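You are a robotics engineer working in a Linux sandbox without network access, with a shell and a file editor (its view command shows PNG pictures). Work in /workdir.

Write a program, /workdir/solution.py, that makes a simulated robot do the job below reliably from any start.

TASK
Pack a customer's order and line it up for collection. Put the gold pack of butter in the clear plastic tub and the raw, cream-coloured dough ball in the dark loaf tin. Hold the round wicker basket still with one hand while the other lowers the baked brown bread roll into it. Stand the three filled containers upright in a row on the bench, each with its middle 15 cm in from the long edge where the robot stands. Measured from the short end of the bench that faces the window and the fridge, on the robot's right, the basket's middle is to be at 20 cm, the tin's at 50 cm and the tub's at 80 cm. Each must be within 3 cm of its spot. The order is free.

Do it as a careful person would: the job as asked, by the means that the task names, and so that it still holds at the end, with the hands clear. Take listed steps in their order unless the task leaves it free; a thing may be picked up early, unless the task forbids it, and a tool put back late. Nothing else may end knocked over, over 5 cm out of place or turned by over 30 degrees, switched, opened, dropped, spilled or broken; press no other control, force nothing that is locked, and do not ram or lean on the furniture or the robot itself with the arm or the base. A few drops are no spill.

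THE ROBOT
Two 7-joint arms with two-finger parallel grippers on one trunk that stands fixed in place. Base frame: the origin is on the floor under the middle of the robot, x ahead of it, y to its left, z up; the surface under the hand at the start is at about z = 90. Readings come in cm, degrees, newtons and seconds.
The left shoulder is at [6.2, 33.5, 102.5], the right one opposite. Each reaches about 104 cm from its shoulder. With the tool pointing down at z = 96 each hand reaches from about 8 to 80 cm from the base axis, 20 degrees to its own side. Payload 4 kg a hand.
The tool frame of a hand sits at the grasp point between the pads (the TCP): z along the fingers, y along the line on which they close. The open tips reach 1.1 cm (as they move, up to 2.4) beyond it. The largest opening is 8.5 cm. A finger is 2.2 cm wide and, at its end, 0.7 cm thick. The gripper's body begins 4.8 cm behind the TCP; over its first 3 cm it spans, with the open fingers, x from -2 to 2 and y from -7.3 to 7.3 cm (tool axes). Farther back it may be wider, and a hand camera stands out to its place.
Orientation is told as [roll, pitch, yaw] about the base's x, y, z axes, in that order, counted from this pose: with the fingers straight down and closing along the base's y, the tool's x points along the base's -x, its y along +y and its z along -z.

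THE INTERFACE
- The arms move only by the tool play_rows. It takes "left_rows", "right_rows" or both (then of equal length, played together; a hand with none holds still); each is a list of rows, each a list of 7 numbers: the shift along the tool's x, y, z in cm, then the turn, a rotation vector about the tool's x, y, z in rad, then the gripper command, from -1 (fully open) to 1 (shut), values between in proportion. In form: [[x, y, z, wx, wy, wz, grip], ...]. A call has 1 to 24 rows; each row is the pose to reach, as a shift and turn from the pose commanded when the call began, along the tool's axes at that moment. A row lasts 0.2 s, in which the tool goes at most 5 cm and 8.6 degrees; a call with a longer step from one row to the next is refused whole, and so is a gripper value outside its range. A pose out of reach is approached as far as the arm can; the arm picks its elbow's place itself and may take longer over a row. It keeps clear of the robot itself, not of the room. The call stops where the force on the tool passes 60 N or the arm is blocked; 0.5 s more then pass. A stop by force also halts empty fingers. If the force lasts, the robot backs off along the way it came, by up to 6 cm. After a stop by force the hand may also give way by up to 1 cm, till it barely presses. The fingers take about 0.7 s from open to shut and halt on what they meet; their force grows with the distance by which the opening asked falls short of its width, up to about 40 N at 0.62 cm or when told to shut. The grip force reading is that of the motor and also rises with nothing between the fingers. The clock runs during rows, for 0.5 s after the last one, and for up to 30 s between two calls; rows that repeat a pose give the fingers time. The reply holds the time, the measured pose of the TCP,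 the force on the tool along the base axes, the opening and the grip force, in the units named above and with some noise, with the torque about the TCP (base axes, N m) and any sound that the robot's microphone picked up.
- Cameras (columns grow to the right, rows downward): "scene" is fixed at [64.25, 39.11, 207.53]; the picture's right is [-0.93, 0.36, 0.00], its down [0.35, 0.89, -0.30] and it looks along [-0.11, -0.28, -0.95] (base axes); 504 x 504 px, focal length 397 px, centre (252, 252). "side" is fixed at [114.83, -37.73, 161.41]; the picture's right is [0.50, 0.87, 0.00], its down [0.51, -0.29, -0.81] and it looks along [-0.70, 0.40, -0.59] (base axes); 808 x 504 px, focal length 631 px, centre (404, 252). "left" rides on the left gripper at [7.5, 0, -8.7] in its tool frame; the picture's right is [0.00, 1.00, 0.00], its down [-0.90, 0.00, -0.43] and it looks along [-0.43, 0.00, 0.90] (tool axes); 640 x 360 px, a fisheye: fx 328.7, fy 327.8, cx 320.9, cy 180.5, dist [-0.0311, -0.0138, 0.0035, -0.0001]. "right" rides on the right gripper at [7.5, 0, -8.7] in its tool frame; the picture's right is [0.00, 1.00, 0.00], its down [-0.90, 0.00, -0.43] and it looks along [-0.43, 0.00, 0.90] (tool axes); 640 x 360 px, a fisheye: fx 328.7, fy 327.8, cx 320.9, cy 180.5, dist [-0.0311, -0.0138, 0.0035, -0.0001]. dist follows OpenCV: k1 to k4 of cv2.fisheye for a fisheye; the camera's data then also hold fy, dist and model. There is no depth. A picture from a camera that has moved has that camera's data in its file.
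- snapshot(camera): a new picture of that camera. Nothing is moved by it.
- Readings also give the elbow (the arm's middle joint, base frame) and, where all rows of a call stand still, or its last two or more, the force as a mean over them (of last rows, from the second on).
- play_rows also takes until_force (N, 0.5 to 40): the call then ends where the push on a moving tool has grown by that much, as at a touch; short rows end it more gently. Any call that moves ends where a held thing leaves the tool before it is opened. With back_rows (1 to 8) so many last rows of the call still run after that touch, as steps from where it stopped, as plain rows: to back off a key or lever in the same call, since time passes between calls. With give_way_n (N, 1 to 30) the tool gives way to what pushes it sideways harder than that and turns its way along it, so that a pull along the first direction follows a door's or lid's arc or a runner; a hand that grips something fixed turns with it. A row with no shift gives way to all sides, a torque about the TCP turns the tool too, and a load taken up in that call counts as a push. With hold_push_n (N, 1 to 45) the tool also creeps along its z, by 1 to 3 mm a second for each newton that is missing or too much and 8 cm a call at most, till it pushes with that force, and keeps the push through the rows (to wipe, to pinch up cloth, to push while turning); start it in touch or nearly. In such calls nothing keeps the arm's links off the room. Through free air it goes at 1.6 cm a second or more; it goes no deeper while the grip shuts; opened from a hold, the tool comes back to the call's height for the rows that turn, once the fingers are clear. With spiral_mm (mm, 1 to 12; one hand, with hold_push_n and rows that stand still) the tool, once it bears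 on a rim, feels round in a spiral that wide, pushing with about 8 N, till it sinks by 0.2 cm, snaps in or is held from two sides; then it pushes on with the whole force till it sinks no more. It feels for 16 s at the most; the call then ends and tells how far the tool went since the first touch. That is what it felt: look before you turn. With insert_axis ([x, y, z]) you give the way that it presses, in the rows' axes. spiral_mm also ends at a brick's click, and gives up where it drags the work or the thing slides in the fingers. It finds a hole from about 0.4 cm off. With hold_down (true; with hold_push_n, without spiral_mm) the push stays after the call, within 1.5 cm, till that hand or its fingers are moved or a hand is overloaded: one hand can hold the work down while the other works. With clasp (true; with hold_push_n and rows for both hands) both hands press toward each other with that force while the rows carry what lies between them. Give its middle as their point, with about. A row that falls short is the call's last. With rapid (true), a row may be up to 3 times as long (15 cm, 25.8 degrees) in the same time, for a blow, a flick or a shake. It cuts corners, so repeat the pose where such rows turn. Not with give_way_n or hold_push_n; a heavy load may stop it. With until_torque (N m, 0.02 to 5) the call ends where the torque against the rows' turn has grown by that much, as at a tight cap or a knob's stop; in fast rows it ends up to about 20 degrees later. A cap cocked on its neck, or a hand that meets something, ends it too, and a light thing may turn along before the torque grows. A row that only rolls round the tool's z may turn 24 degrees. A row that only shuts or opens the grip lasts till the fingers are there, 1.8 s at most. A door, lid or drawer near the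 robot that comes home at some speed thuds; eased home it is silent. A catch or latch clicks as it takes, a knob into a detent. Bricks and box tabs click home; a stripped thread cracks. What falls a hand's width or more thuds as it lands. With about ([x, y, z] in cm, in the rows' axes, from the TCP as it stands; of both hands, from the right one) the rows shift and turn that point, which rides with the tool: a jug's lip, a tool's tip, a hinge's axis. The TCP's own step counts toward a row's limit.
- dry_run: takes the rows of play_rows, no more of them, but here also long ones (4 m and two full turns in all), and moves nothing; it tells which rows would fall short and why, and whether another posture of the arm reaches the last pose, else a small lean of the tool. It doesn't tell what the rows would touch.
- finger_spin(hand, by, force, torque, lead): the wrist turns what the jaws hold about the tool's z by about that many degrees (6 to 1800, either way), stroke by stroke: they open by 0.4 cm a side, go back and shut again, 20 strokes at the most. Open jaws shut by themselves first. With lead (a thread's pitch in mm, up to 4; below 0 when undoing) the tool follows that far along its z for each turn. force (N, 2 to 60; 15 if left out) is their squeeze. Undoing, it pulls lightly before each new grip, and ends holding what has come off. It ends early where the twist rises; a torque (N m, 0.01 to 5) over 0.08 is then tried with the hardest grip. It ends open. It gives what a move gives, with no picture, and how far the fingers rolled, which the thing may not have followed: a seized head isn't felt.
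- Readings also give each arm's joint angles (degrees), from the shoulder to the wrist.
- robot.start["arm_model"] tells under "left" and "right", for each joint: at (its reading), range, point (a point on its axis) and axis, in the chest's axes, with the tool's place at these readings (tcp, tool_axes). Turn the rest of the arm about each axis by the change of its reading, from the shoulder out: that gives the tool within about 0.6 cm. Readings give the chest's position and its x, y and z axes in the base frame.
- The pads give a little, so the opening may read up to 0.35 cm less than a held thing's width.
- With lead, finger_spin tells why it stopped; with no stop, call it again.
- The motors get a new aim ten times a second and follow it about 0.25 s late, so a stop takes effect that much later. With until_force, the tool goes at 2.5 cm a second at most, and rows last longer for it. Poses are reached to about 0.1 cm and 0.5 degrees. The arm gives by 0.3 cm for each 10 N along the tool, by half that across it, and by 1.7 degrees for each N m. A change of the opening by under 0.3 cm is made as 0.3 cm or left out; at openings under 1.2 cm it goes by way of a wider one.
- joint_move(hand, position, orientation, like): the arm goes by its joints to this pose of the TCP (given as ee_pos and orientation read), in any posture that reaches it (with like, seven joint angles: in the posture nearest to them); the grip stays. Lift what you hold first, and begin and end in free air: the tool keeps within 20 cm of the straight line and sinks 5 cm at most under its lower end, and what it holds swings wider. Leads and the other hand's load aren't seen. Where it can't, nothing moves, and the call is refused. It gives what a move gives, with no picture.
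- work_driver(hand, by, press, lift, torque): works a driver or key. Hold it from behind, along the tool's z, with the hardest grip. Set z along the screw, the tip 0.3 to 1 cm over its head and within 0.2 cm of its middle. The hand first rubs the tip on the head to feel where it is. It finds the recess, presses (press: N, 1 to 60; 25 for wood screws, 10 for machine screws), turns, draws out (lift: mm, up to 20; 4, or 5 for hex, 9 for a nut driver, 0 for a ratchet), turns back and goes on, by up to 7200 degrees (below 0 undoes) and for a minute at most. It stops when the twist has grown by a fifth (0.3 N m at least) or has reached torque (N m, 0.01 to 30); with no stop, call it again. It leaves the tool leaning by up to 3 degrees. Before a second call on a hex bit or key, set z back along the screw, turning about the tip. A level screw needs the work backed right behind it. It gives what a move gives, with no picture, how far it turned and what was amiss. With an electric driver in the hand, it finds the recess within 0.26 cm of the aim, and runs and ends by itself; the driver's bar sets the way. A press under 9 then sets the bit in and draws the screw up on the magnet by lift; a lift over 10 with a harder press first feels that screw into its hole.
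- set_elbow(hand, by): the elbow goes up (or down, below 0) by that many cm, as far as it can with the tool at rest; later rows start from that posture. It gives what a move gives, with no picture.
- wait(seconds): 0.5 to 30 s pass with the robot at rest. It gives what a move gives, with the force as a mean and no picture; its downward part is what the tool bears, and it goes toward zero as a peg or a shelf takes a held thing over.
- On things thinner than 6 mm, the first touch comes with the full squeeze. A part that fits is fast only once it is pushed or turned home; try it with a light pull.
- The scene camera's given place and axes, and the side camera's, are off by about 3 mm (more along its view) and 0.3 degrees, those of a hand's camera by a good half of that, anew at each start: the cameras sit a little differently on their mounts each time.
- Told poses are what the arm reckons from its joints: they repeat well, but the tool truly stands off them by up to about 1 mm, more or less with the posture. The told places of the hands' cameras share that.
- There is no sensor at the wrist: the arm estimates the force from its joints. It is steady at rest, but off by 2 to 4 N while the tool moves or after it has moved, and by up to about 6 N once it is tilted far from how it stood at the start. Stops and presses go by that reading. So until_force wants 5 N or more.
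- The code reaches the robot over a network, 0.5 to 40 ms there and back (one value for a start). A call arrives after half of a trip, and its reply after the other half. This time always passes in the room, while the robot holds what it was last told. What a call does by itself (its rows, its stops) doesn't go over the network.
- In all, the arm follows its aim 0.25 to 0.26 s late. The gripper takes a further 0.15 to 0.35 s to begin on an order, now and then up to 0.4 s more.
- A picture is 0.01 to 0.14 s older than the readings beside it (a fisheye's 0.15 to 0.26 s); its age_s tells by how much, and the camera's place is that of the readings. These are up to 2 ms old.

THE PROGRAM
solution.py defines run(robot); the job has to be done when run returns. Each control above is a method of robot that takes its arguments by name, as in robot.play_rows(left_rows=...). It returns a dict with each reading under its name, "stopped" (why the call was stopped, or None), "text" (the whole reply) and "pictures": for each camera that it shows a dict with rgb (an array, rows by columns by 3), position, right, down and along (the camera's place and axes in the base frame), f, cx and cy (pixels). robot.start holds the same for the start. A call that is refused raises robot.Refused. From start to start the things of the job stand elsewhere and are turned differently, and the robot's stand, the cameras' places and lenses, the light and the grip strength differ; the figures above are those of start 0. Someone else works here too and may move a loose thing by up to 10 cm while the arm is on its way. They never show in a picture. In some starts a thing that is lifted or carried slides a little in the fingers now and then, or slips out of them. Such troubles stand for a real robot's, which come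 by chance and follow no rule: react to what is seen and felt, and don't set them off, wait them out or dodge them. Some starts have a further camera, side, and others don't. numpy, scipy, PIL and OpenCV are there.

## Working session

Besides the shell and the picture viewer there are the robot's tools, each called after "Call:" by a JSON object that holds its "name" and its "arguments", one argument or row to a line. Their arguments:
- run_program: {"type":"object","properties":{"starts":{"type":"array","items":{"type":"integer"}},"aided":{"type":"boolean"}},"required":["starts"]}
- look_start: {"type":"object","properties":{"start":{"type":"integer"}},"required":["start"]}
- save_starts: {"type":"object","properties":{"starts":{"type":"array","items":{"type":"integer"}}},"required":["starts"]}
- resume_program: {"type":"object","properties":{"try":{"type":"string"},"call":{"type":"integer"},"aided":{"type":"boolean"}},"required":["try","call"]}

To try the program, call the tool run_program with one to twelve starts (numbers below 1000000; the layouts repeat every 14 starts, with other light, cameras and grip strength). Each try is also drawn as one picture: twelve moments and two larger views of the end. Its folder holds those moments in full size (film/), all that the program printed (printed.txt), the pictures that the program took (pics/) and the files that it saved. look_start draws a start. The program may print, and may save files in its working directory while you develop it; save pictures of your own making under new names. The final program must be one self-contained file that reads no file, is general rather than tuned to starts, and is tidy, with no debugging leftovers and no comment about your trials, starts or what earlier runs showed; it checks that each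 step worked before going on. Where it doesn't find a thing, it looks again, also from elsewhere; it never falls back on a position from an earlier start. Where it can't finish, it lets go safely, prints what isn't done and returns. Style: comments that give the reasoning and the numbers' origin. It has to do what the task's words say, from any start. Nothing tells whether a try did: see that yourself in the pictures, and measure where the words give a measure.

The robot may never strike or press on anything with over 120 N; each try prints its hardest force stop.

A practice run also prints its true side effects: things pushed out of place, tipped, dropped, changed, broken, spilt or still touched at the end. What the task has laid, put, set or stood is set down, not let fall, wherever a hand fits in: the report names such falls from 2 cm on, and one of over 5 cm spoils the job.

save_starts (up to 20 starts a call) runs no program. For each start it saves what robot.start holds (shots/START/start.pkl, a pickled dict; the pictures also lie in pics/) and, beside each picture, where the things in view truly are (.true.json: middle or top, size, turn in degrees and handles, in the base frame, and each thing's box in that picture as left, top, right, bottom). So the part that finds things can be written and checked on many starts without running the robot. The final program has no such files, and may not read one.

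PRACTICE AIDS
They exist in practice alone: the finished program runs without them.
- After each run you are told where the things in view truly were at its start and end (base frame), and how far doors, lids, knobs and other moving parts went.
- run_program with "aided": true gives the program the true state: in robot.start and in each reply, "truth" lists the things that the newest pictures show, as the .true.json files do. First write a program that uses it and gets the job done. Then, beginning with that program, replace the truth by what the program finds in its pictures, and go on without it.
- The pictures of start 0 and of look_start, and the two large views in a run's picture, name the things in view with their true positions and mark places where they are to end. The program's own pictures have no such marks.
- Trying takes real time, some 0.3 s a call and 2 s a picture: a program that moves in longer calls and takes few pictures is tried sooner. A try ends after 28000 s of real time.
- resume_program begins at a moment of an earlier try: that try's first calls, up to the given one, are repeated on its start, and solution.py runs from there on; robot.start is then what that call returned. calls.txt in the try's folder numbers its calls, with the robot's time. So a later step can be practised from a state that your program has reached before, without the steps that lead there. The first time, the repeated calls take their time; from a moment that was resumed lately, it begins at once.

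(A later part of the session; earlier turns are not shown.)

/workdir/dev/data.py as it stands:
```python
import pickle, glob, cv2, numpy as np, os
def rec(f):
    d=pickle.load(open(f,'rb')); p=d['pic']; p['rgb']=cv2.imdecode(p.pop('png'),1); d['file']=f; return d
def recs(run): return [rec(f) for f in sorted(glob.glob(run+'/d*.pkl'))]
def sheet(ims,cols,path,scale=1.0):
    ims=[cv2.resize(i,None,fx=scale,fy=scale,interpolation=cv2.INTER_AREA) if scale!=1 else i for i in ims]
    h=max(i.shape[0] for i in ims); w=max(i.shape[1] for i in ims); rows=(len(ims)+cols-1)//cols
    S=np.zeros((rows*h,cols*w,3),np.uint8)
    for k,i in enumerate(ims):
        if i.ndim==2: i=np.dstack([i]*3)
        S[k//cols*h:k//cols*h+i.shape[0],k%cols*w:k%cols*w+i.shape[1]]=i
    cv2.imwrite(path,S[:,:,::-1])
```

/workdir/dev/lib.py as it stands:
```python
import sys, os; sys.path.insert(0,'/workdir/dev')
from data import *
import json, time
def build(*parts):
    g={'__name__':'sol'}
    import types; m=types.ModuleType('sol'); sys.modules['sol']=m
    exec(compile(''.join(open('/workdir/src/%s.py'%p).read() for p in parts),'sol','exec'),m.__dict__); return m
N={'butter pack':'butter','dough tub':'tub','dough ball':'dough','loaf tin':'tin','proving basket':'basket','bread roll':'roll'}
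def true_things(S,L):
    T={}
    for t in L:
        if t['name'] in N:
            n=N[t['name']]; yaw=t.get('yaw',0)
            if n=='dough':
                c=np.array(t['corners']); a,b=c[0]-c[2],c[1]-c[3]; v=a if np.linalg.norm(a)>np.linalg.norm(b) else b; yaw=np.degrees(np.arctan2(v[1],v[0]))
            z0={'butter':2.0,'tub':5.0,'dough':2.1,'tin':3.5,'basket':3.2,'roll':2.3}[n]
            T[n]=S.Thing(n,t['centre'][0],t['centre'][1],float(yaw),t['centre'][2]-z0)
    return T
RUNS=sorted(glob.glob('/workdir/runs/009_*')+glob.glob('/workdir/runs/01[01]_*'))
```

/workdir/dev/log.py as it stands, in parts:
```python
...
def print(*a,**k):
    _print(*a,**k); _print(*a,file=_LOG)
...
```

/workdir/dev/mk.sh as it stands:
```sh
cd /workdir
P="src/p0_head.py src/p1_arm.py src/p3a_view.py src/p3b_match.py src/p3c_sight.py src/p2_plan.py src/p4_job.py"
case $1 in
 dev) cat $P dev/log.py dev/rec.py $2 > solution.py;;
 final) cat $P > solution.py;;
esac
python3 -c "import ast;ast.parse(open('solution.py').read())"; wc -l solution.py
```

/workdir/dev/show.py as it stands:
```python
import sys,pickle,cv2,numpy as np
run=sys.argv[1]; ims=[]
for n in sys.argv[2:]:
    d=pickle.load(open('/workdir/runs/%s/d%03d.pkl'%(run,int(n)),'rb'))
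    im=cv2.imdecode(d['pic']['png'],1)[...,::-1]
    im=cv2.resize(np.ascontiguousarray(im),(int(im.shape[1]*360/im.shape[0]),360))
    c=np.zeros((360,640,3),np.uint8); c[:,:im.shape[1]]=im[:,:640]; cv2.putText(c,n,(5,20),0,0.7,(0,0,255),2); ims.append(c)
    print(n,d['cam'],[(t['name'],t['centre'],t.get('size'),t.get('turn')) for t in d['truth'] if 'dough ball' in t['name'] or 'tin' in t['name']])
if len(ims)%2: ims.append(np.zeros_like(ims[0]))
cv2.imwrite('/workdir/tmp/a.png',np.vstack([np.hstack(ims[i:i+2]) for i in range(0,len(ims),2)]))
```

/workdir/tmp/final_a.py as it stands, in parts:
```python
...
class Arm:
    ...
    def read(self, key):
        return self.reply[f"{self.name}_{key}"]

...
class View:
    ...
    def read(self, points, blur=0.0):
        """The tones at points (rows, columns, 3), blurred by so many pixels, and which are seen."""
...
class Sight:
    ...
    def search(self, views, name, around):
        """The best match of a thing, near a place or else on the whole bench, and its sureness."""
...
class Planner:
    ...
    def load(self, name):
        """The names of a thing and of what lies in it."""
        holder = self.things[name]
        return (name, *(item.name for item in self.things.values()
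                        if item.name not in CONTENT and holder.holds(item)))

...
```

View /workdir/runs/020_start91/film.png

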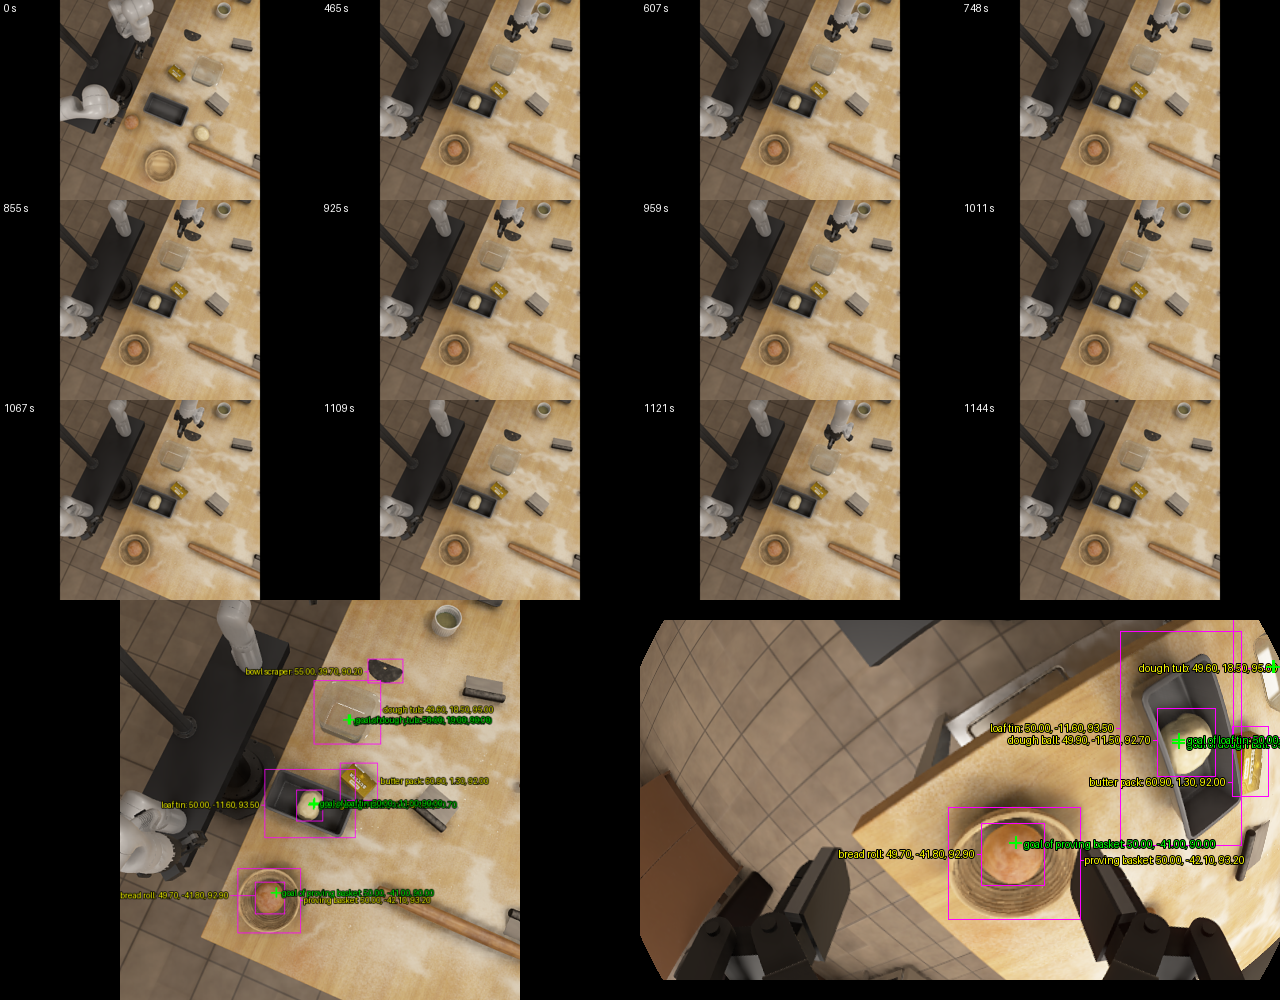

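View /workdir/runs/020_start86/film.png

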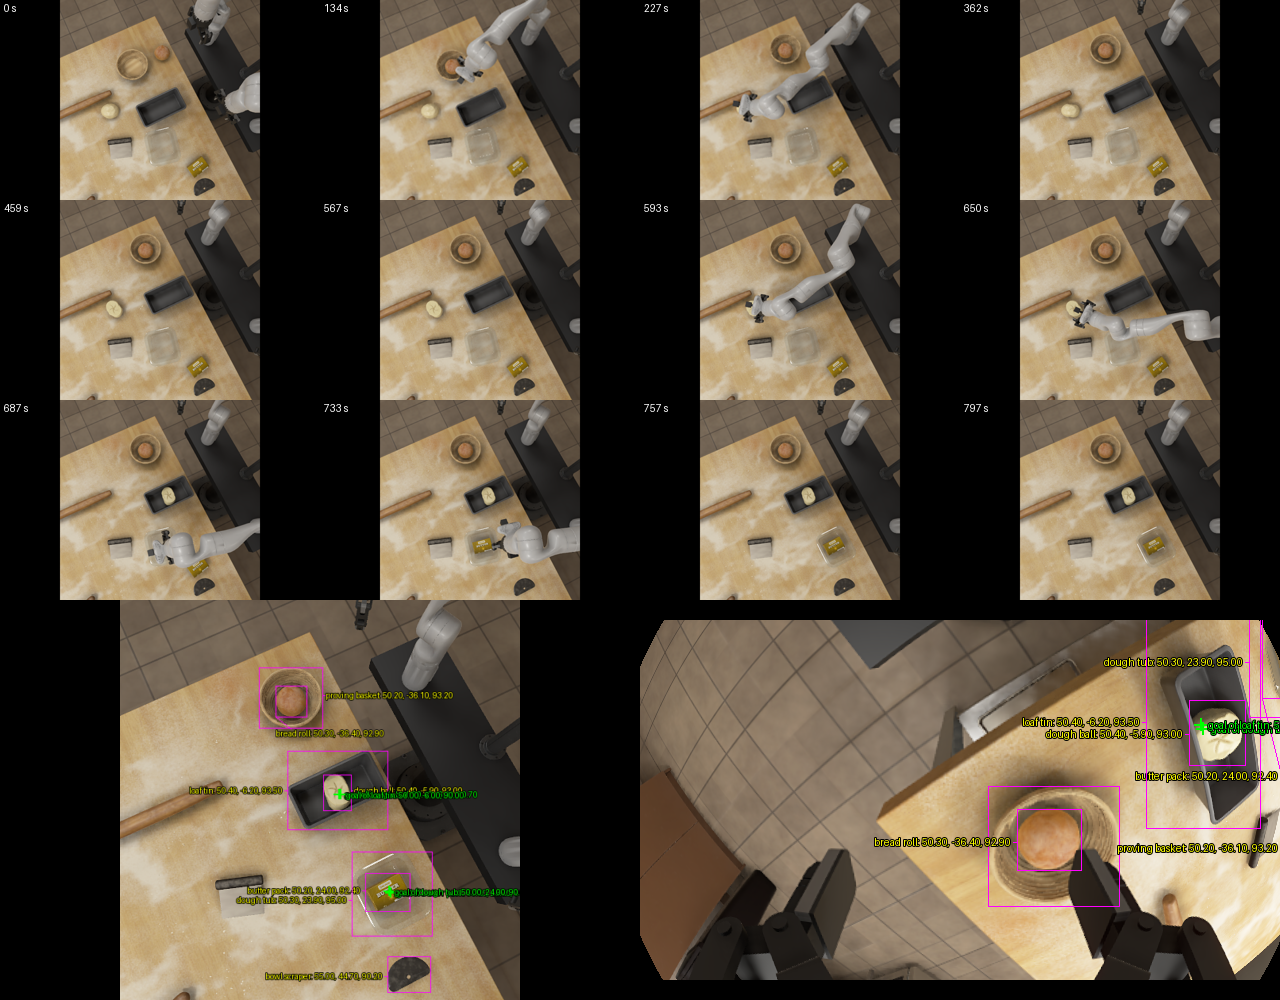

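```bash
cd /workdir; ls runs/020_start91; ls runs/020_start91/pics | wc -l; ls runs/020_start91/pics | head; du -sh runs/020_start91; df -h . | tail -1
```

```text
calls.txt
film
film.png
pics
printed.txt
solution.py
650
000_left.json
000_left.png
000_right.json
000_right.png
000_scene.json
000_scene.png
000_side.json
000_side.png
003_left.json
003_left.png
130M	runs/020_start91
/dev/vda        252G  5.2G   76G   7% /
```

```bash
cd /workdir; sh dev/mk.sh dev; cat dev/off.py; ls dev
```

```text
1560 solution.py
# offline: first survey from recordings, then the whole plan
from lib import *
import types
from dataclasses import replace
S=build('p0_head','p1_arm','p3a_view','p3b_match','p3c_sight','p2_plan','p4_job')
import ev; ev.S=S
def desc(st):
    f=lambda a,p:'(%.0f %.0f y%.0f l%.0f)'%(p.at[0],p.at[1],a.yaw_and_lean(p)[0],np.degrees(np.linalg.norm(a.yaw_and_lean(p)[1])))
    return '%s %s%s'%(st.arm.name[0],st.thing.name,'>'+st.into.name if st.into else '')
def job(run):
    R=recs(run); k=[i for i,d in enumerate(R) if d['tag']=='update'][0]; ds=R[:k+1]
    V=[ev.view_of(d)[0] for d in ds]; T=true_things(S,ds[-1]['truth'])
    J=S.Job(types.SimpleNamespace(start=ev.FakeRobot.start)); s=J.sight; t=time.time()
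    s.bench=S.find_bench(V); s.take_in(V,True); s.take_in(V[4:],False)
    out='%s %.0fs '%(run[14:],time.time()-t)+' '.join('%s%s %.1f/%.0f'%(n[:3],s.things[n].stance,s.things[n].apart(T[n]),S.wrap(s.things[n].yaw-T[n].yaw,180)*(n in('tub','tin','butter'))) if n in s.sighted else n+' MISSING' for n in S.LOOKS)+'\n    '
    t=time.time()
    for _ in range(12):
        st=J.next_step()
        if not st: break
        out+=desc(st)+('' if J.standard==S.STANDARDS[0] else str(J.standard))+', '; s.expect(st.goal)
    return out+str(J.undone())+' %.0fs'%(time.time()-t)
if __name__=='__main__':
    import multiprocessing as mp
    cv2.setNumThreads(1)
    for o in mp.Pool(2).imap(job,RUNS): print(o,flush=True)
b1.py
b2.py
b3.py
b4.py
base.py
cam.py
data.py
dbg1.py
dg.py
e1.py
e2.py
e3.py
e4.py
e5.py
ev.py
f1.py
f2.py
f3.py
f4.py
f5.py
fit0.py
fit1.py
g1.py
g2.py
g3.py
g4.py
g5.py
h1.py
h2.py
j1.py
lib.py
log.py
m1.py
mk.sh
off.py
ov.py
ow.py
plan_test.py
rec.py
rep.sh
s1.py
show.py
stub.py
sub.py
t1.py
t2.py
t3.py
t4.py
v1.py
v2.py
v3.py
v4.py
```

Call:
{"name": "run_program", "arguments": {
  "starts": [86],
  "aided": true
}}

```text
start 86: the program ran to its end; ended at 559 s after 376 calls; force stops 0; side effects: none; picture: runs/021_start86/film.png
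truly, at the start (base frame, cm): butter pack middle [53.2, 34.6, 92.0], turned -170.0 degrees; dough tub middle [65.3, 16.6, 95.0], turned 78.0 degrees; bench top top [101.0, 48.0, 90.0], turned 180.0 degrees; dough ball middle [83.2, -12.9, 92.1]; loaf tin middle [57.0, -2.0, 93.5], turned 180.0 degrees; proving basket middle [60.9, -30.7, 93.2], turned -166.0 degrees; bread roll middle [42.1, -31.1, 92.3]
truly, at the end (base frame, cm): butter pack middle [50.2, 24.0, 92.4], turned -180.0 degrees; dough tub middle [50.2, 23.9, 95.0], turned 90.0 degrees; bench top top [101.0, 48.0, 90.0], turned 180.0 degrees; dough ball middle [49.6, -8.2, 94.7]; loaf tin middle [50.3, -6.2, 93.5], turned -180.0 degrees; proving basket middle [49.7, -36.1, 93.2], turned -169.0 degrees; bread roll middle [49.5, -36.9, 92.9]; bowl scraper middle [55.0, 44.7, 90.2], turned 180.0 degrees
Trying anew: there is no room to take the dough as planned.
Trying anew: stopped in row 3 (right hand): the held thing left the tool; the commanded pose is now the measured one.
Trying anew: the fingers didn't close on the butter.
```

```bash
cd /workdir; sed -n '/^STEP . dough/,$p' runs/021_start86/log.txt | grep "look\|dough\|STEP\|  \. \|Trying\|butter ok" | cut -c1-175 | head -150
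```

```text
STEP r dough>tin (83 -13 y-210 l32)>(50 -6 y-90 l32) m2.3
  . 217.7 r 13 [50.28, -14.32, 105.89] F [0.4, -1.0, -1.6] o 8.53 0.0 J [6, 20, 5, 88, -35, 74, 99]   
  look ['049ri', '050sc']
  . 224.6 r 24 [73.68, -8.89, 105.98] F [-0.8, -0.4, 1.2] o 8.53 0.0 J [42, 50, 44, 39, -14, 77, -38]   
  . 225.5 r 2 [75.51, -8.45, 106.05] F [-1.1, 0.3, 1.8] o 8.53 0.2 J [42, 54, 47, 32, -14, 80, -48]   
  look ['051ri', '052sc']
    dough ok 83.2 -12.8 y-23 d0.1 sure 0.69 ['010ri', '051ri', '003ri', '046si', '045sc'] err -0.0 0.1 z92.1 0.2s
Trying anew: there is no room to take the dough as planned.
  . 228.7 r 6 [75.53, -8.47, 106.02] F [-1.1, 0.6, 0.9] o 8.53 0.1 J [42, 54, 47, 32, -14, 80, -48]   
  . 234.0 r 24 [39.04, -31.19, 118.29] F [-0.8, -1.0, -0.5] o 8.53 0.2 J [34, -2, 27, 84, 5, 93, 103]   
  . 235.7 r 6 [30.09, -36.96, 121.46] F [1.2, 0.0, -1.4] o 8.53 0.1 J [38, -12, 35, 84, 7, 106, 143]   
  look ['053sc', '054si', '055le', '056ri']
    butter ok 53.2 34.5 y10 d0.0 sure 0.53 ['002le', '055le', '001le', '041ri', '053sc'] err 0.0 -0.1 z92.0 0.7s
    dough ok 83.2 -12.8 y-23 d0.0 sure 0.63 ['010ri', '051ri', '003ri', '054si', '053sc'] err -0.0 0.1 z92.1 0.3s
STEP r dough>tin (83 -13 y-203 l32)>(50 -6 y-90 l24) m3.3
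  . 243.7 r 12 [50.22, -12.06, 106.09] F [0.9, -0.7, -1.9] o 8.53 0.0 J [34, 22, 35, 85, -37, 79, 96]   
  look ['057ri', '058sc']
  . 250.5 r 23 [75.19, -9.49, 105.94] F [-2.2, -0.3, 0.8] o 8.53 0.1 J [49, 55, 68, 44, -35, 74, -31]   
  look ['059ri', '060sc']
    dough ok 83.2 -12.8 y-23 d0.0 sure 0.69 ['010ri', '059ri', '003ri', '054si', '053sc'] err -0.0 0.1 z92.1 0.2s
  . 253.7 r 6 [80.31, -11.53, 97.14] F [-0.2, -0.2, 0.9] o 8.53 0.1 J [43, 63, 66, 43, -39, 67, -30]   
  look ['061ri', '062sc']
    butter ok 53.2 34.5 y10 d0.0 sure 0.60 ['002le', '055le', '001le', '041ri', '062sc'] err 0.0 -0.1 z92.0 0.2s
    dough ok 83.2 -12.8 y-23 d0.0 sure 0.67 ['061ri', '010ri', '059ri', '003ri', '054si'] err -0.0 0.1 z92.1 0.2s
  . 256.6 r 1 [80.3, -11.54, 97.16] F [-1.1, -0.1, 0.7] o 8.53 0.1 J [43, 63, 66, 43, -39, 67, -30]   
  . 259.7 r 7 [83.21, -12.87, 91.98] F [-0.9, -0.3, 1.5] o 8.53 0.1 J [39, 67, 63, 41, -40, 62, -30] {'until_force': 6.0}  
  . 262.7 r 6 [82.79, -12.66, 92.67] F [-0.9, -1.2, 3.0] o 6.12 4.2 J [40, 67, 65, 42, -42, 63, -29]   
  . 265.4 r 7 [82.91, -12.5, 101.85] F [-1.6, -0.3, -1.2] o 6.03 1.7 J [34, 64, 65, 23, -39, 78, -35]   
  . 269.6 r 18 [50.21, -6.34, 101.84] F [-0.5, -0.6, -4.3] o 6.03 1.1 J [36, 25, 28, 88, -38, 69, 92]   
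  look ['063ri', '064sc']
  . 271.9 r 1 [50.18, -6.31, 101.86] F [-0.6, 0.4, -4.6] o 6.03 1.2 J [36, 25, 28, 88, -38, 70, 92]   
  . 273.3 r 9 [50.23, -6.3, 99.42] F [-0.2, 0.7, -2.2] o 5.96 0.1 J [36, 26, 27, 90, -39, 67, 94] {'until_force': 6.0} stopped in row 3 (right hand): the held thing left the t
Trying anew: stopped in row 3 (right hand): the held thing left the tool; the commanded pose is now the measured one.
  . 281.8 r 6 [50.23, -6.3, 99.42] F [-0.5, 0.7, -2.1] o 8.53 0.1 J [36, 26, 27, 90, -39, 67, 94]   
  . 283.3 r 4 [50.34, -9.25, 106.02] F [-0.9, -0.2, -1.6] o 8.53 0.0 J [33, 22, 28, 83, -35, 77, 91]   
  . 286.2 r 12 [29.96, -37.0, 121.5] F [-0.4, -1.5, -2.3] o 8.53 0.1 J [32, -11, 31, 84, 6, 106, 145]   
  look ['065sc', '066si', '067le', '068ri']
    butter ok 53.2 34.5 y10 d0.0 sure 0.52 ['002le', '067le', '001le', '041ri', '065sc'] err 0.0 -0.1 z92.0 0.8s
    dough UNSEEN 83.2 -12.8 y-23 d0.0 sure 0.08 [] err 33.6 -4.6 z94.7 0.7s
  . 293.8 l 7 [39.83, 15.93, 122.94] F [-0.8, 0.0, 1.0] o 8.53 0.0 J [18, 12, -12, 60, 3, 109, 152]   
  look ['069le']
  . 298.1 l 10 [38.88, 49.87, 122.98] F [0.8, 0.4, 0.1] o 8.53 0.2 J [-17, 10, 13, 62, -2, 109, 160]   
  look ['070le']
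  . 301.5 l 5 [30.01, 37.11, 121.4] F [0.9, 0.1, 0.5] o 8.53 0.1 J [-7, -8, 2, 83, 0, 105, 155]   
  . 304.2 r 7 [39.99, -16.14, 122.95] F [0.7, 0.4, -0.6] o 8.53 0.1 J [40, 11, 20, 60, -4, 109, 158]   
  look ['071ri']
  . 308.6 r 10 [39.25, -49.81, 123.12] F [-1.0, -0.2, -1.5] o 8.53 0.1 J [7, 12, 46, 62, -9, 109, 167]   
  look ['072ri']
  . 312.1 r 5 [30.01, -37.02, 121.46] F [1.1, 0.2, -1.2] o 8.53 0.1 J [25, -10, 26, 84, 5, 105, 147]   
  look ['073sc', '074si', '075le', '076ri']
    butter ok 53.2 34.5 y10 d0.0 sure 0.52 ['002le', '067le', '069le', '041ri', '073sc'] err 0.0 -0.1 z92.0 1.2s
    dough ok 50.4 -9.4 y-52 d32.9 sure 0.46 ['071ri', '069le', '076ri', '075le', '073sc'] MOVED err 0.8 -1.2 z94.7 1.5s
  . 324.7 r 21 [50.5, -9.4, 110.62] F [-1.1, -0.4, 0.6] o 8.53 0.1 J [32, 9, 6, 91, -2, 55, 2]   
  look ['077ri']
  . 330.6 r 21 [30.03, -37.01, 121.52] F [0.2, -0.7, -1.0] o 8.53 0.0 J [26, -10, 27, 84, 5, 106, 147]   
    dough ok 50.5 -9.1 y-31 d0.3 sure 0.38 ['077ri', '071ri', '069le', '076ri', '075le'] err 0.9 -0.9 z94.7 0.3s
  look ['078sc', '079si', '080le', '081ri']
    butter ok 53.2 34.5 y10 d0.0 sure 0.54 ['002le', '067le', '069le', '041ri', '078sc'] err 0.0 -0.1 z92.0 0.4s
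    dough ok 50.8 -8.7 y-2 d0.4 sure 0.21 ['077ri', '071ri', '069le', '081ri', '080le'] err 1.2 -0.5 z94.7 0.2s
STEP l butter>tub (53 35 y190 l8)>(65 16 y168 l8) m6.4
  . 340.6 l 21 [63.53, 16.88, 107.54] F [0.7, -1.4, 0.5] o 8.53 0.1 J [18, 35, 4, 53, -2, 84, -2]   
  look ['082le', '083sc']
  . 345.2 l 7 [51.51, 34.19, 106.62] F [0.6, -0.3, 0.5] o 7.99 0.1 J [7, 14, 11, 87, -2, 71, -7]   
  look ['084le', '085sc']
    butter ok 53.2 34.6 y9 d0.0 sure 0.48 ['084le', '002le', '067le', '069le', '041ri'] err 0.0 -0.0 z92.0 0.5s
  . 348.2 l 4 [52.36, 34.41, 99.88] F [-0.2, -0.9, 0.5] o 7.99 0.1 J [6, 18, 10, 95, -3, 60, -5]   
  look ['086le', '087sc']
    butter ok 53.2 34.6 y9 d0.1 sure 0.42 ['086le', '084le', '002le', '067le', '069le'] err -0.0 0.0 z92.0 1.4s
    dough ok 50.8 -7.6 y35 d1.1 sure 0.06 ['077ri', '071ri', '069le', '081ri', '087sc'] err 1.2 0.6 z94.7 0.2s
  . 352.8 l 1 [52.39, 34.5, 99.9] F [-0.3, -0.2, 0.7] o 7.99 0.1 J [6, 18, 10, 95, -3, 60, -4]   
  . 355.9 l 7 [53.09, 34.58, 93.9] F [-0.9, 0.0, 0.8] o 7.99 0.0 J [7, 23, 11, 100, -5, 50, -2] {'until_force': 8.0}  
  . 358.3 l 6 [53.09, 34.58, 93.9] F [-0.8, 0.0, 0.8] o 5.8 0.0 J [7, 23, 11, 100, -5, 50, -2]   
Trying anew: the fingers didn't close on the butter.
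  . 363.5 l 6 [53.09, 34.58, 93.9] F [-0.8, -0.1, 0.8] o 6.8 0.0 J [7, 23, 11, 100, -5, 50, -2]   
  . 365.4 l 7 [51.42, 34.36, 106.05] F [0.6, -0.3, 1.5] o 6.8 0.0 J [8, 14, 12, 88, -2, 70, -5]   
  . 370.9 l 24 [30.15, 36.91, 121.52] F [-0.4, 0.0, 1.3] o 8.53 0.1 J [3, -8, 10, 83, 1, 106, 152]   
  look ['088sc', '089si', '090le', '091ri']
    butter ok 61.3 31.4 y14 d8.7 sure 0.59 ['088sc', '089si'] MOVED err 0.0 -0.1 z92.0 0.6s
    dough ok 52.3 -7.6 y24 d1.5 sure 0.26 ['077ri', '071ri', '069le', '081ri', '088sc'] MOVED err 2.7 0.6 z94.7 0.3s
  . 377.7 l 7 [39.94, 16.1, 123.0] F [-0.1, -1.3, 1.9] o 8.53 0.1 J [21, 12, -8, 60, 2, 109, 152]   
  look ['092le']
  . 381.3 l 10 [38.97, 50.02, 122.99] F [-0.3, 0.0, -0.1] o 8.53 0.1 J [-15, 10, 17, 62, -3, 108, 161]   
  look ['093le']
  . 384.1 l 5 [29.93, 36.95, 121.46] F [1.2, 1.0, 0.4] o 8.53 0.0 J [-4, -8, 4, 83, 1, 106, 153]   
  . 386.8 r 7 [40.06, -16.18, 123.01] F [0.0, 0.3, -1.2] o 8.53 0.0 J [36, 11, 14, 60, -3, 109, 156]   
  look ['094ri']
  . 391.1 r 10 [39.03, -49.88, 122.95] F [1.4, 0.7, -0.8] o 8.53 0.2 J [3, 11, 41, 62, -7, 109, 166]   
  look ['095ri']
  . 393.8 r 5 [30.09, -36.89, 121.39] F [-0.4, 0.7, -1.2] o 8.53 0.0 J [20, -10, 22, 84, 4, 105, 148]   
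  look ['096sc', '097si', '098le', '099ri']
    butter ok 61.3 31.4 y13 d0.0 sure 0.53 ['093le', '092le', '096sc', '094ri', '097si'] err 0.0 -0.1 z92.0 1.5s
    dough ok 51.7 -7.2 y27 d0.7 sure 0.40 ['077ri', '071ri', '069le', '096sc', '099ri'] err 2.1 1.0 z94.7 0.2s
  look ['100sc', '101si', '102le', '103ri']
    butter ok 61.3 31.4 y13 d0.0 sure 0.58 ['093le', '092le', '100sc', '094ri', '101si'] err 0.0 -0.1 z92.0 0.3s
    dough ok 52.3 -7.6 y24 d0.7 sure 0.31 ['077ri', '071ri', '069le', '100sc', '099ri'] err 2.7 0.6 z94.7 0.3s
STEP l tub (58 18 y78 l8)>(62 12 y78 l8) m8.4
  . 407.0 l 10 [56.58, 18.54, 112.44] F [-0.4, 0.3, 0.7] o 4.05 0.0 J [15, 24, -2, 62, 2, 86, 85]   
  look ['104le', '105sc']
  . 410.4 l 4 [57.35, 18.27, 105.41] F [-0.3, 0.1, 0.2] o 4.05 0.1 J [14, 25, -2, 73, 1, 74, 85]   
  look ['106le', '107sc']
    butter ok 61.3 31.4 y13 d0.0 sure 0.50 ['093le', '092le', '100sc', '094ri', '106le'] err 0.0 -0.1 z92.0 0.6s
    dough ok 49.5 -9.1 y69 d3.2 sure 0.80 ['107sc'] MOVED err -0.1 -0.9 z94.7 0.3s
  . 415.2 l 1 [57.4, 18.33, 105.43] F [0.9, 0.1, 0.6] o 4.05 0.1 J [14, 25, -3, 73, 2, 74, 86]   
  . 418.1 l 7 [58.23, 18.3, 99.47] F [-0.2, 0.3, 0.4] o 4.05 0.0 J [14, 28, -3, 79, 2, 65, 86] {'until_force': 8.0}  
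  . 420.3 l 6 [58.21, 18.21, 99.51] F [0.5, 0.1, 1.5] o 1.68 28.9 J [14, 28, -3, 79, 2, 65, 86]   
  . 421.2 l 1 [58.2, 18.23, 100.93] F [-0.1, -0.6, -2.4] o 1.68 28.9 J [14, 28, -3, 77, 2, 68, 86]   
  . 422.3 l 3 [61.88, 12.03, 101.08] F [0.7, 0.0, -0.1] o 1.68 1.4 J [20, 35, -3, 64, 4, 72, 80]   
  . 423.6 l 3 [61.56, 12.09, 99.9] F [-1.5, -0.1, 7.9] o 1.68 28.8 J [20, 35, -1, 67, 2, 70, 80] {'until_force': 8.0}  
  . 426.7 l 6 [61.54, 12.1, 99.91] F [-0.4, -0.6, 0.7] o 4.0 0.0 J [20, 35, -1, 67, 2, 70, 80]   
  . 428.2 l 4 [60.74, 12.17, 105.38] F [-0.4, 0.5, 0.7] o 4.0 0.0 J [20, 33, -2, 60, 2, 79, 80]   
  . 429.3 l 3 [59.87, 12.5, 112.32] F [-0.6, 0.6, 0.3] o 4.0 0.0 J [20, 32, -2, 49, 2, 91, 81]   
  look ['108le', '109sc']
  . 433.8 l 12 [29.95, 36.98, 121.63] F [-0.6, 0.5, 0.5] o 8.48 0.0 J [-4, -8, 5, 83, 1, 105, 154]   
  look ['110sc', '111si', '112le', '113ri']
    butter ok 61.3 31.4 y13 d0.0 sure 0.62 ['093le', '092le', '110sc', '094ri', '106le'] err 0.0 -0.1 z92.0 0.2s
    dough ok 50.3 -9.5 y107 d1.0 sure 0.44 ['113ri', '112le', '110sc', '111si'] err 0.7 -1.3 z94.7 0.3s
STEP l butter>tub (61 31 y193 l16)>(69 11 y168 l16) m6.8
  . 442.9 l 22 [65.13, 11.33, 106.77] F [-0.5, 0.1, 0.8] o 8.48 0.0 J [23, 34, 4, 58, 0, 73, -8]   
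  look ['114le', '115sc']
  . 447.2 l 6 [57.79, 30.52, 106.36] F [-0.7, 0.4, -0.5] o 7.99 0.1 J [14, 18, 12, 84, 1, 63, -16]   
  look ['116le', '117sc']
    butter ok 61.4 31.5 y12 d0.1 sure 0.50 ['116le', '093le', '092le', '110sc', '094ri'] err 0.1 0.0 z92.0 0.5s
  . 451.0 l 4 [59.81, 31.31, 99.71] F [-0.4, -0.1, -0.1] o 7.99 0.0 J [14, 23, 14, 89, -2, 53, -13]   
  look ['118le', '119sc']
    butter ok 61.4 31.5 y12 d0.0 sure 0.46 ['118le', '116le', '093le', '092le', '110sc'] err 0.1 0.0 z92.0 1.3s
    dough ok 50.3 -9.6 y125 d0.1 sure 0.58 ['113ri', '112le', '119sc', '111si'] err 0.7 -1.4 z94.7 0.2s
  . 455.1 l 1 [59.74, 31.22, 99.71] F [-0.1, 0.2, 0.5] o 7.99 0.1 J [14, 23, 13, 89, -2, 53, -13]   
  . 458.0 l 7 [61.35, 31.52, 93.88] F [-1.4, 0.7, 1.0] o 7.99 0.0 J [12, 28, 12, 92, -3, 44, -12] {'until_force': 8.0}  
  . 460.2 l 6 [61.34, 31.52, 93.88] F [-0.4, -0.8, 0.4] o 6.24 14.7 J [12, 28, 12, 92, -3, 44, -11]   
  . 462.7 l 9 [61.37, 31.53, 106.09] F [-0.7, -0.6, -2.3] o 6.24 13.5 J [12, 23, 13, 78, -2, 65, -12]   
  . 465.0 l 9 [68.43, 10.6, 106.05] F [-0.3, -0.8, -2.2] o 6.24 13.2 J [23, 39, 5, 51, -1, 75, -7]   
  look ['120le', '121sc']
  . 467.4 l 1 [68.62, 10.66, 106.09] F [-0.6, 1.3, -2.5] o 6.24 13.6 J [22, 39, 5, 50, -1, 75, -7]   
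  . 472.6 l 14 [68.62, 10.68, 94.37] F [-0.8, -0.8, -2.6] o 6.24 13.2 J [23, 42, 4, 66, -1, 57, -7] {'until_force': 8.0}  
  . 474.8 l 6 [68.63, 10.7, 94.36] F [-0.8, 0.7, -0.1] o 6.8 0.1 J [23, 42, 4, 66, -1, 57, -7]   
  . 476.7 l 7 [65.36, 11.4, 105.99] F [-0.7, -0.7, 0.5] o 6.8 0.1 J [23, 34, 4, 59, -1, 72, -7]   
  . 477.4 l 1 [65.09, 11.42, 107.09] F [-0.1, 0.8, 0.3] o 6.8 0.0 J [24, 33, 5, 59, 0, 72, -8]   
  look ['122le', '123sc']
    butter ok 68.7 10.8 y-13 d0.2 sure 0.48 ['122le'] err 0.1 0.1 z92.4 0.1s
  . 484.3 l 22 [30.1, 37.18, 121.53] F [-0.4, 0.5, 1.6] o 8.48 0.0 J [-6, -8, 4, 83, 0, 105, 155]   
  look ['124sc', '125si', '126le', '127ri']
    butter ok 68.6 10.8 y-13 d0.1 sure 0.55 ['122le', '126le', '124sc', '125si', '127ri'] err 0.0 0.1 z92.4 0.3s
    dough ok 50.3 -9.6 y125 d0.0 sure 0.39 ['127ri', '112le', '124sc', '125si'] err 0.7 -1.4 z94.7 0.3s
STEP l tub (61 12 y78 l8)>(43 24 y90 l8) m8.3
  . 492.2 l 12 [59.7, 12.7, 112.29] F [-1.1, 0.1, -0.2] o 4.05 0.0 J [20, 32, -4, 49, 3, 91, 79]   
  look ['128le', '129sc']
  . 495.4 l 4 [60.76, 12.25, 105.45] F [-0.4, -0.1, 1.4] o 4.05 0.1 J [19, 33, -4, 60, 4, 79, 79]   
  look ['130le', '131sc']
    butter ok 68.7 10.7 y-13 d0.1 sure 0.42 ['122le', '130le', '126le', '124sc', '125si'] err 0.1 0.0 z92.4 0.3s
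    dough ok 50.3 -9.6 y125 d0.0 sure 0.58 ['127ri', '112le', '131sc', '125si'] err 0.7 -1.4 z94.7 0.2s
```

```bash
cd /workdir; cat dev/plan_test.py dev/lib.py; sed -n 1,60p dev/ev.py
```

```text
import sys,time,json,glob,pickle,types
exec(open('src/p0_head.py').read()+open('src/p1_arm.py').read()+open('src/p2_plan.py').read())
N={'butter pack':'butter','dough tub':'tub','dough ball':'dough','loaf tin':'tin','proving basket':'basket','bread roll':'roll'}
def true_things(L):
    T={}
    for t in L:
        if t['name'] in N:
            n=N[t['name']]; yaw=t.get('yaw',0)
            if n=='dough':
                c=np.array(t['corners']); a,b=c[0]-c[2],c[1]-c[3]; v=a if np.linalg.norm(a)>np.linalg.norm(b) else b; yaw=np.degrees(np.arctan2(v[1],v[0]))
            T[n]=Thing(n,t['centre'][0],t['centre'][1],float(yaw))
    return T
def load_start(i):
    s=pickle.load(open(f'shots/{i}/start.pkl','rb')); L=[]
    for f in glob.glob(f'shots/{i}/pics/*.true.json'): L+=json.load(open(f))['things']
    T=true_things(L); d=T['dough']
    return s,T,Bench(np.array([d.x-48.2,d.y-43.1,90.]),0.)
class TrueClutter:
    def __init__(s,b): s.b=b
    def distance(s,p):
        q=p-s.b.corner; x,y=q[...,0],q[...,1]
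        return np.min([rounded_box(x-70.2,y-33.2,(27.5,2),1.5),rounded_box(x-51.4,y-64.1,(7,5.5),1),rounded_box(x-20,y-100.7,(6,3.3),2),rounded_box(x-33,y-125,(4.5,4.5),4.5),rounded_box(x-53,y-107.8,(7,4.5),1)],axis=0)
def desc(st):
    f=lambda a,p:'(%.0f %.0f y%.0f l%.0f)'%(p.at[0],p.at[1],a.yaw_and_lean(p)[0],np.degrees(np.linalg.norm(a.yaw_and_lean(p)[1])))
    return '%s %s%s %s>%s m%.1f'%(st.arm.name[0],st.thing.name,'>'+st.into.name if st.into else '',f(st.arm,st.pick),f(st.arm,st.place),st.merit)+(' hold'+f(st.helper,st.hold) if st.helper else '')
def simulate(s,T,b,verbose=True):
    robot=types.SimpleNamespace(start=s); arms=[Arm(robot,'left'),Arm(robot,'right')]; out=[]
    for k in range(12):
        t=time.time(); st=None
        P=Planner(arms,b,T,TrueClutter(b),1)
        if all(P.filled(n) and P.placed(n) for n in CONTENT): return True,out
        for m in (1.0,0.3):
            P=Planner(arms,b,T,TrueClutter(b),m); st=P.useful(); tag=''
            if not st: st=P.making_room(); tag='ROOM '
            if st: break
        if not st: return False,out
        h,v,o=P.way(st)
        out.append('  %s%s lift %.1f%s [%.1f] %.1fs'%(tag,desc(st),h.at[2]-st.pick.at[2],' via' if v is not None else '',m,time.time()-t))
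        T=P.after(st.goal).things
    return False,out
if __name__=='__main__':
    for i in map(int,sys.argv[1:]):
        s,T,b=load_start(i); ok,out=simulate(s,T,b); print(i,ok); print('\n'.join(out))
import sys, os; sys.path.insert(0,'/workdir/dev')
from data import *
import json, time
def build(*parts):
    g={'__name__':'sol'}
    import types; m=types.ModuleType('sol'); sys.modules['sol']=m
    exec(compile(''.join(open('/workdir/src/%s.py'%p).read() for p in parts),'sol','exec'),m.__dict__); return m
N={'butter pack':'butter','dough tub':'tub','dough ball':'dough','loaf tin':'tin','proving basket':'basket','bread roll':'roll'}
def true_things(S,L):
    T={}
    for t in L:
        if t['name'] in N:
            n=N[t['name']]; yaw=t.get('yaw',0)
            if n=='dough':
                c=np.array(t['corners']); a,b=c[0]-c[2],c[1]-c[3]; v=a if np.linalg.norm(a)>np.linalg.norm(b) else b; yaw=np.degrees(np.arctan2(v[1],v[0]))
            z0={'butter':2.0,'tub':5.0,'dough':2.1,'tin':3.5,'basket':3.2,'roll':2.3}[n]
            T[n]=S.Thing(n,t['centre'][0],t['centre'][1],float(yaw),t['centre'][2]-z0)
    return T
RUNS=sorted(glob.glob('/workdir/runs/009_*')+glob.glob('/workdir/runs/01[01]_*'))
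from lib import *
from dataclasses import replace
S=build('p0_head','p1_arm','p3a_view','p3b_match')
class FakeRobot:
    start=pickle.load(open('/workdir/shots/0/start.pkl','rb'))
ARMS={n:S.Arm(FakeRobot,n) for n in('left','right')}
def balls(d):
    B=[ARMS[n].balls(S.Pose(a[0],a[1]),a[2],np.array(a[3])) for n,a in d['arms'].items()]
    return np.vstack([b[0] for b in B]),np.concatenate([b[1] for b in B])
def view_of(d,name=None):
    T=true_things(S,d['truth']); B=balls(d); held=False
    for k in('butter','dough','roll'):
        if k in T and k!=name and T[k].foot>91.5 and d['cam'] in d['arms'] and np.linalg.norm(T[k].base-d['arms'][d['cam']][0])<6:
            B=np.vstack([B[0],T[k].hull(),T[k].base+[0,0,2.5]]),np.r_[B[1],np.full(len(T[k].hull()),.6),2.6]; held=True
    return S.View(d['pic'],B),T,held
def cases(name):
    out=[]
    for run in RUNS:
        for d in recs(run):
            if d['tag']=='inspect' and d['name']==name and not(run.endswith('start6') and int(d['file'][-7:-4])>42):
                v,T,held=view_of(d,name)
                if name in T:
                    t=T[name]
                    if name=='dough' and t.foot<90.3: t=replace(t,yaw=-24.)
                    d['pic']['rgb']=None; out.append((v,t,d['file'][14:],held,d))
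    return out
def errors(C,name,seed=0,show=None):
    rng=np.random.default_rng(seed); E=[]
    for v,t,f,held,d in C:
        g=replace(t,x=t.x+rng.uniform(-.9,.9),y=t.y+rng.uniform(-.9,.9),yaw=t.yaw+rng.uniform(-3,3))
        m=S.fit([v],g); o=m.thing; a=d['arms'][d['cam']][1]; e=o.base-t.base; to=(t.base-v.eye); to=to[:2]/to[2]
        E.append([e[0],e[1],o.yaw-t.yaw if S.LOOKS[name].period else 0,e@a[:,0],e@a[:,1],e[:2]@to/max(to@to,.05),m.sure,m.seen,m.tones[0]])
        if show and np.hypot(*e[:2])>show: print('  ',f,held,np.round(E[-1],2))
    return np.array(E)
np.set_printoptions(linewidth=200,suppress=True,precision=2)
if __name__=='__main__':
    for name in sys.argv[1:]:
        C=cases(name)
        if name in S.SOFT: C=[c for c in C if c[1].foot<90.3]
        t=time.time(); E=errors(C,name,show=.75); print(name,len(E),'%.3f s'%((time.time()-t)/len(E)),'x y yaw tx ty h sure seen col\n  mean',E.mean(0),'\n  sd  ',E.std(0),'\n  min ',E.min(0),'\n  max ',E.max(0))
```

```bash
cd /workdir; python3 dev/show.py 021_start86 61 63 77 66; cat > dev/dg2.py <<'E'
import glob,re,sys,pickle
for r in sorted(sum((glob.glob('/workdir/runs/%s_*'%p) for p in sys.argv[1:]),[])):
    try: L=open(r+'/log.txt').read().split('\n')
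    except: continue
    for i,l in enumerate(L):
        if l.startswith('STEP') and 'dough>tin' in l:
            f=[];on=False;tr=''
            for m in L[i+1:]:
                if m.startswith('STEP') or m.startswith('Trying'): break
                if m.startswith('  . '):
                    x=re.search(r'\. (\S+) . \d+ \[([^\]]*)\] F \[([^\]]*)\] o (\S+) (\S+)',m)
                    if float(x[4])<7: f.append('%s/%s'%(x[4],x[5])); pos=eval(x[2])
                if m.startswith('  look') and f and not tr:
                    d=pickle.load(open(r+'/d%s.pkl'%m.split("'")[1][:3],'rb'))
                    c=[t['centre'] for t in d['truth'] if t['name']=='dough ball']
                    if c: tr='rel %.1f %.1f %.1f'%tuple(a-b for a,b in zip(c[0],pos))
            if f: print(r[-11:],re.findall(r' l(\d+)\)',l),' '.join(f),tr)
E
python3 dev/dg2.py 016 017 019 021
```

```text
61 right [('dough ball', [83.2, -12.9, 92.1], None, None), ('loaf tin', [50.3, -6.2, 93.5], [25.0, 13.0, 7.0], None)]
63 right [('dough ball', [50.2, -6.1, 100.6], None, None), ('loaf tin', [50.3, -6.2, 93.5], [25.0, 13.0, 7.0], None)]
77 right [('dough ball', [49.6, -8.2, 94.7], None, None), ('loaf tin', [50.3, -6.2, 93.5], [25.0, 13.0, 7.0], None)]
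66 side [('dough ball', [49.6, -8.2, 94.7], None, None), ('loaf tin', [50.3, -6.2, 93.5], [25.0, 13.0, 7.0], None)]
016_start63 ['40', '24'] 6.17/5.2 6.08/2.2 6.08/1.6 6.08/1.8 6.08/2.4 rel 0.1 -0.2 -1.0
016_start64 ['24', '24'] 6.19/4.1 6.12/2.7 6.08/1.4 6.08/1.6 6.12/2.1 rel 0.1 -0.2 -0.9
016_start65 ['24', '24'] 6.12/4.3 6.08/2.2 6.08/1.1 6.08/1.7 6.08/1.8 rel 0.1 -0.1 -0.9
016_start66 ['24', '24'] 6.2/5.2 6.08/2.1 6.08/1.3 6.04/1.5 6.08/2.4 rel 0.1 -0.3 -1.1
016_start67 ['24', '24'] 6.08/2.4 6.08/1.4 6.08/1.7 6.04/1.3 6.08/1.8 rel -0.1 0.0 -0.9
016_start68 ['24', '24'] 6.17/4.6 6.08/1.6 6.08/1.6 6.08/1.4 6.08/1.7 rel 0.0 -0.0 -0.9
016_start69 ['32', '16'] 6.25/4.9 6.12/2.9 6.07/1.6 6.07/0.8 6.07/1.3 rel 0.1 -0.2 -1.2
016_start70 ['24', '24'] 6.08/5.2 5.99/1.9 5.96/1.5 5.96/1.6 5.99/2.0 rel 0.1 0.0 -1.0
016_start71 ['24', '24'] 6.2/5.0 6.08/2.3 6.08/1.5 6.08/1.4 6.08/2.5 rel 0.1 -0.3 -1.3
016_start72 ['40', '32'] 6.09/2.6 6.03/1.8 6.03/1.8 6.03/2.0 6.03/1.9 rel -0.0 0.4 -1.0
016_start73 ['32', '16'] 6.16/4.7 6.08/2.5 6.08/1.3 6.08/2.3 6.08/3.2 rel 0.0 0.1 -1.1
016_start74 ['32', '24'] 6.15/5.3 6.09/2.2 6.09/1.4 6.09/1.5 6.09/1.8 rel 0.1 -0.2 -1.2
017_start63 ['32', '16'] 6.17/3.9 6.08/1.7 6.08/1.8 6.08/0.8 6.08/1.7 rel 0.2 -0.1 -1.3
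017_start65 ['24', '24'] 6.15/5.8 6.08/1.8 6.05/1.7 6.05/1.2 6.08/1.6 rel 0.0 -0.2 -1.1
017_start68 ['24', '24'] 6.17/4.3 6.08/1.6 6.08/2.4 6.08/1.2 6.08/2.2 rel 0.1 0.0 -1.0
017_start69 ['32', '16'] 6.25/4.8 6.12/1.6 6.07/1.2 6.07/1.1 6.07/1.1 6.01/0.1 6.01/0.0 rel 0.1 -0.3 -1.2
017_start71 ['24', '24'] 6.2/5.6 6.08/2.2 6.03/1.4 6.03/1.2 6.03/2.0 rel 0.1 -0.3 -1.1
017_start74 ['24', '24'] 6.15/5.2 6.09/2.3 6.09/1.7 6.09/1.4 6.09/2.3 rel -0.2 0.2 -1.0
017_start75 ['24', '24'] 6.16/4.8 6.08/1.8 6.08/1.6 6.08/1.4 6.08/1.7 rel -0.1 0.1 -1.0
017_start76 ['24', '16'] 6.16/4.4 6.08/2.4 6.03/1.8 6.03/1.9 6.08/2.4 rel 0.1 0.2 -1.1
017_start77 ['32', '16'] 6.16/5.4 6.07/2.0 6.07/1.3 6.07/1.6 6.07/2.6 rel 0.1 -0.1 -1.0
017_start78 ['24', '24'] 6.12/5.6 6.0/2.0 6.0/1.3 6.0/1.0 6.04/2.4 rel 0.2 -0.2 -1.3
017_start79 ['24', '24'] 6.13/4.1 6.05/1.9 6.05/1.7 6.05/2.1 6.05/2.2 rel 0.1 -0.1 -1.0
017_start80 ['24', '24'] 6.16/5.3 6.08/2.1 6.04/1.8 6.04/1.2 6.04/1.8 rel 0.1 0.1 -1.1
019_start63 ['32', '32'] 6.12/4.9 6.04/2.0 6.04/2.2 6.04/1.3 6.04/2.5 rel -0.1 0.3 -0.9
019_start69 ['24', '24'] 6.2/4.4 6.07/2.5 6.05/1.2 6.05/1.4 6.05/2.6 rel -0.2 0.3 -1.0
019_start73 ['24', '24'] 6.16/5.4 6.08/1.6 6.08/1.6 6.08/1.5 6.08/2.4 rel -0.1 0.0 -1.4
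019_start77 ['32', '32'] 6.16/5.7 6.07/2.6 6.07/1.2 6.07/1.4 6.07/1.3 rel -0.2 0.2 -1.1
021_start86 ['32', '24'] 6.12/4.2 6.03/1.7 6.03/1.1 6.03/1.2 5.96/0.1 rel -0.0 0.2 -1.2
```

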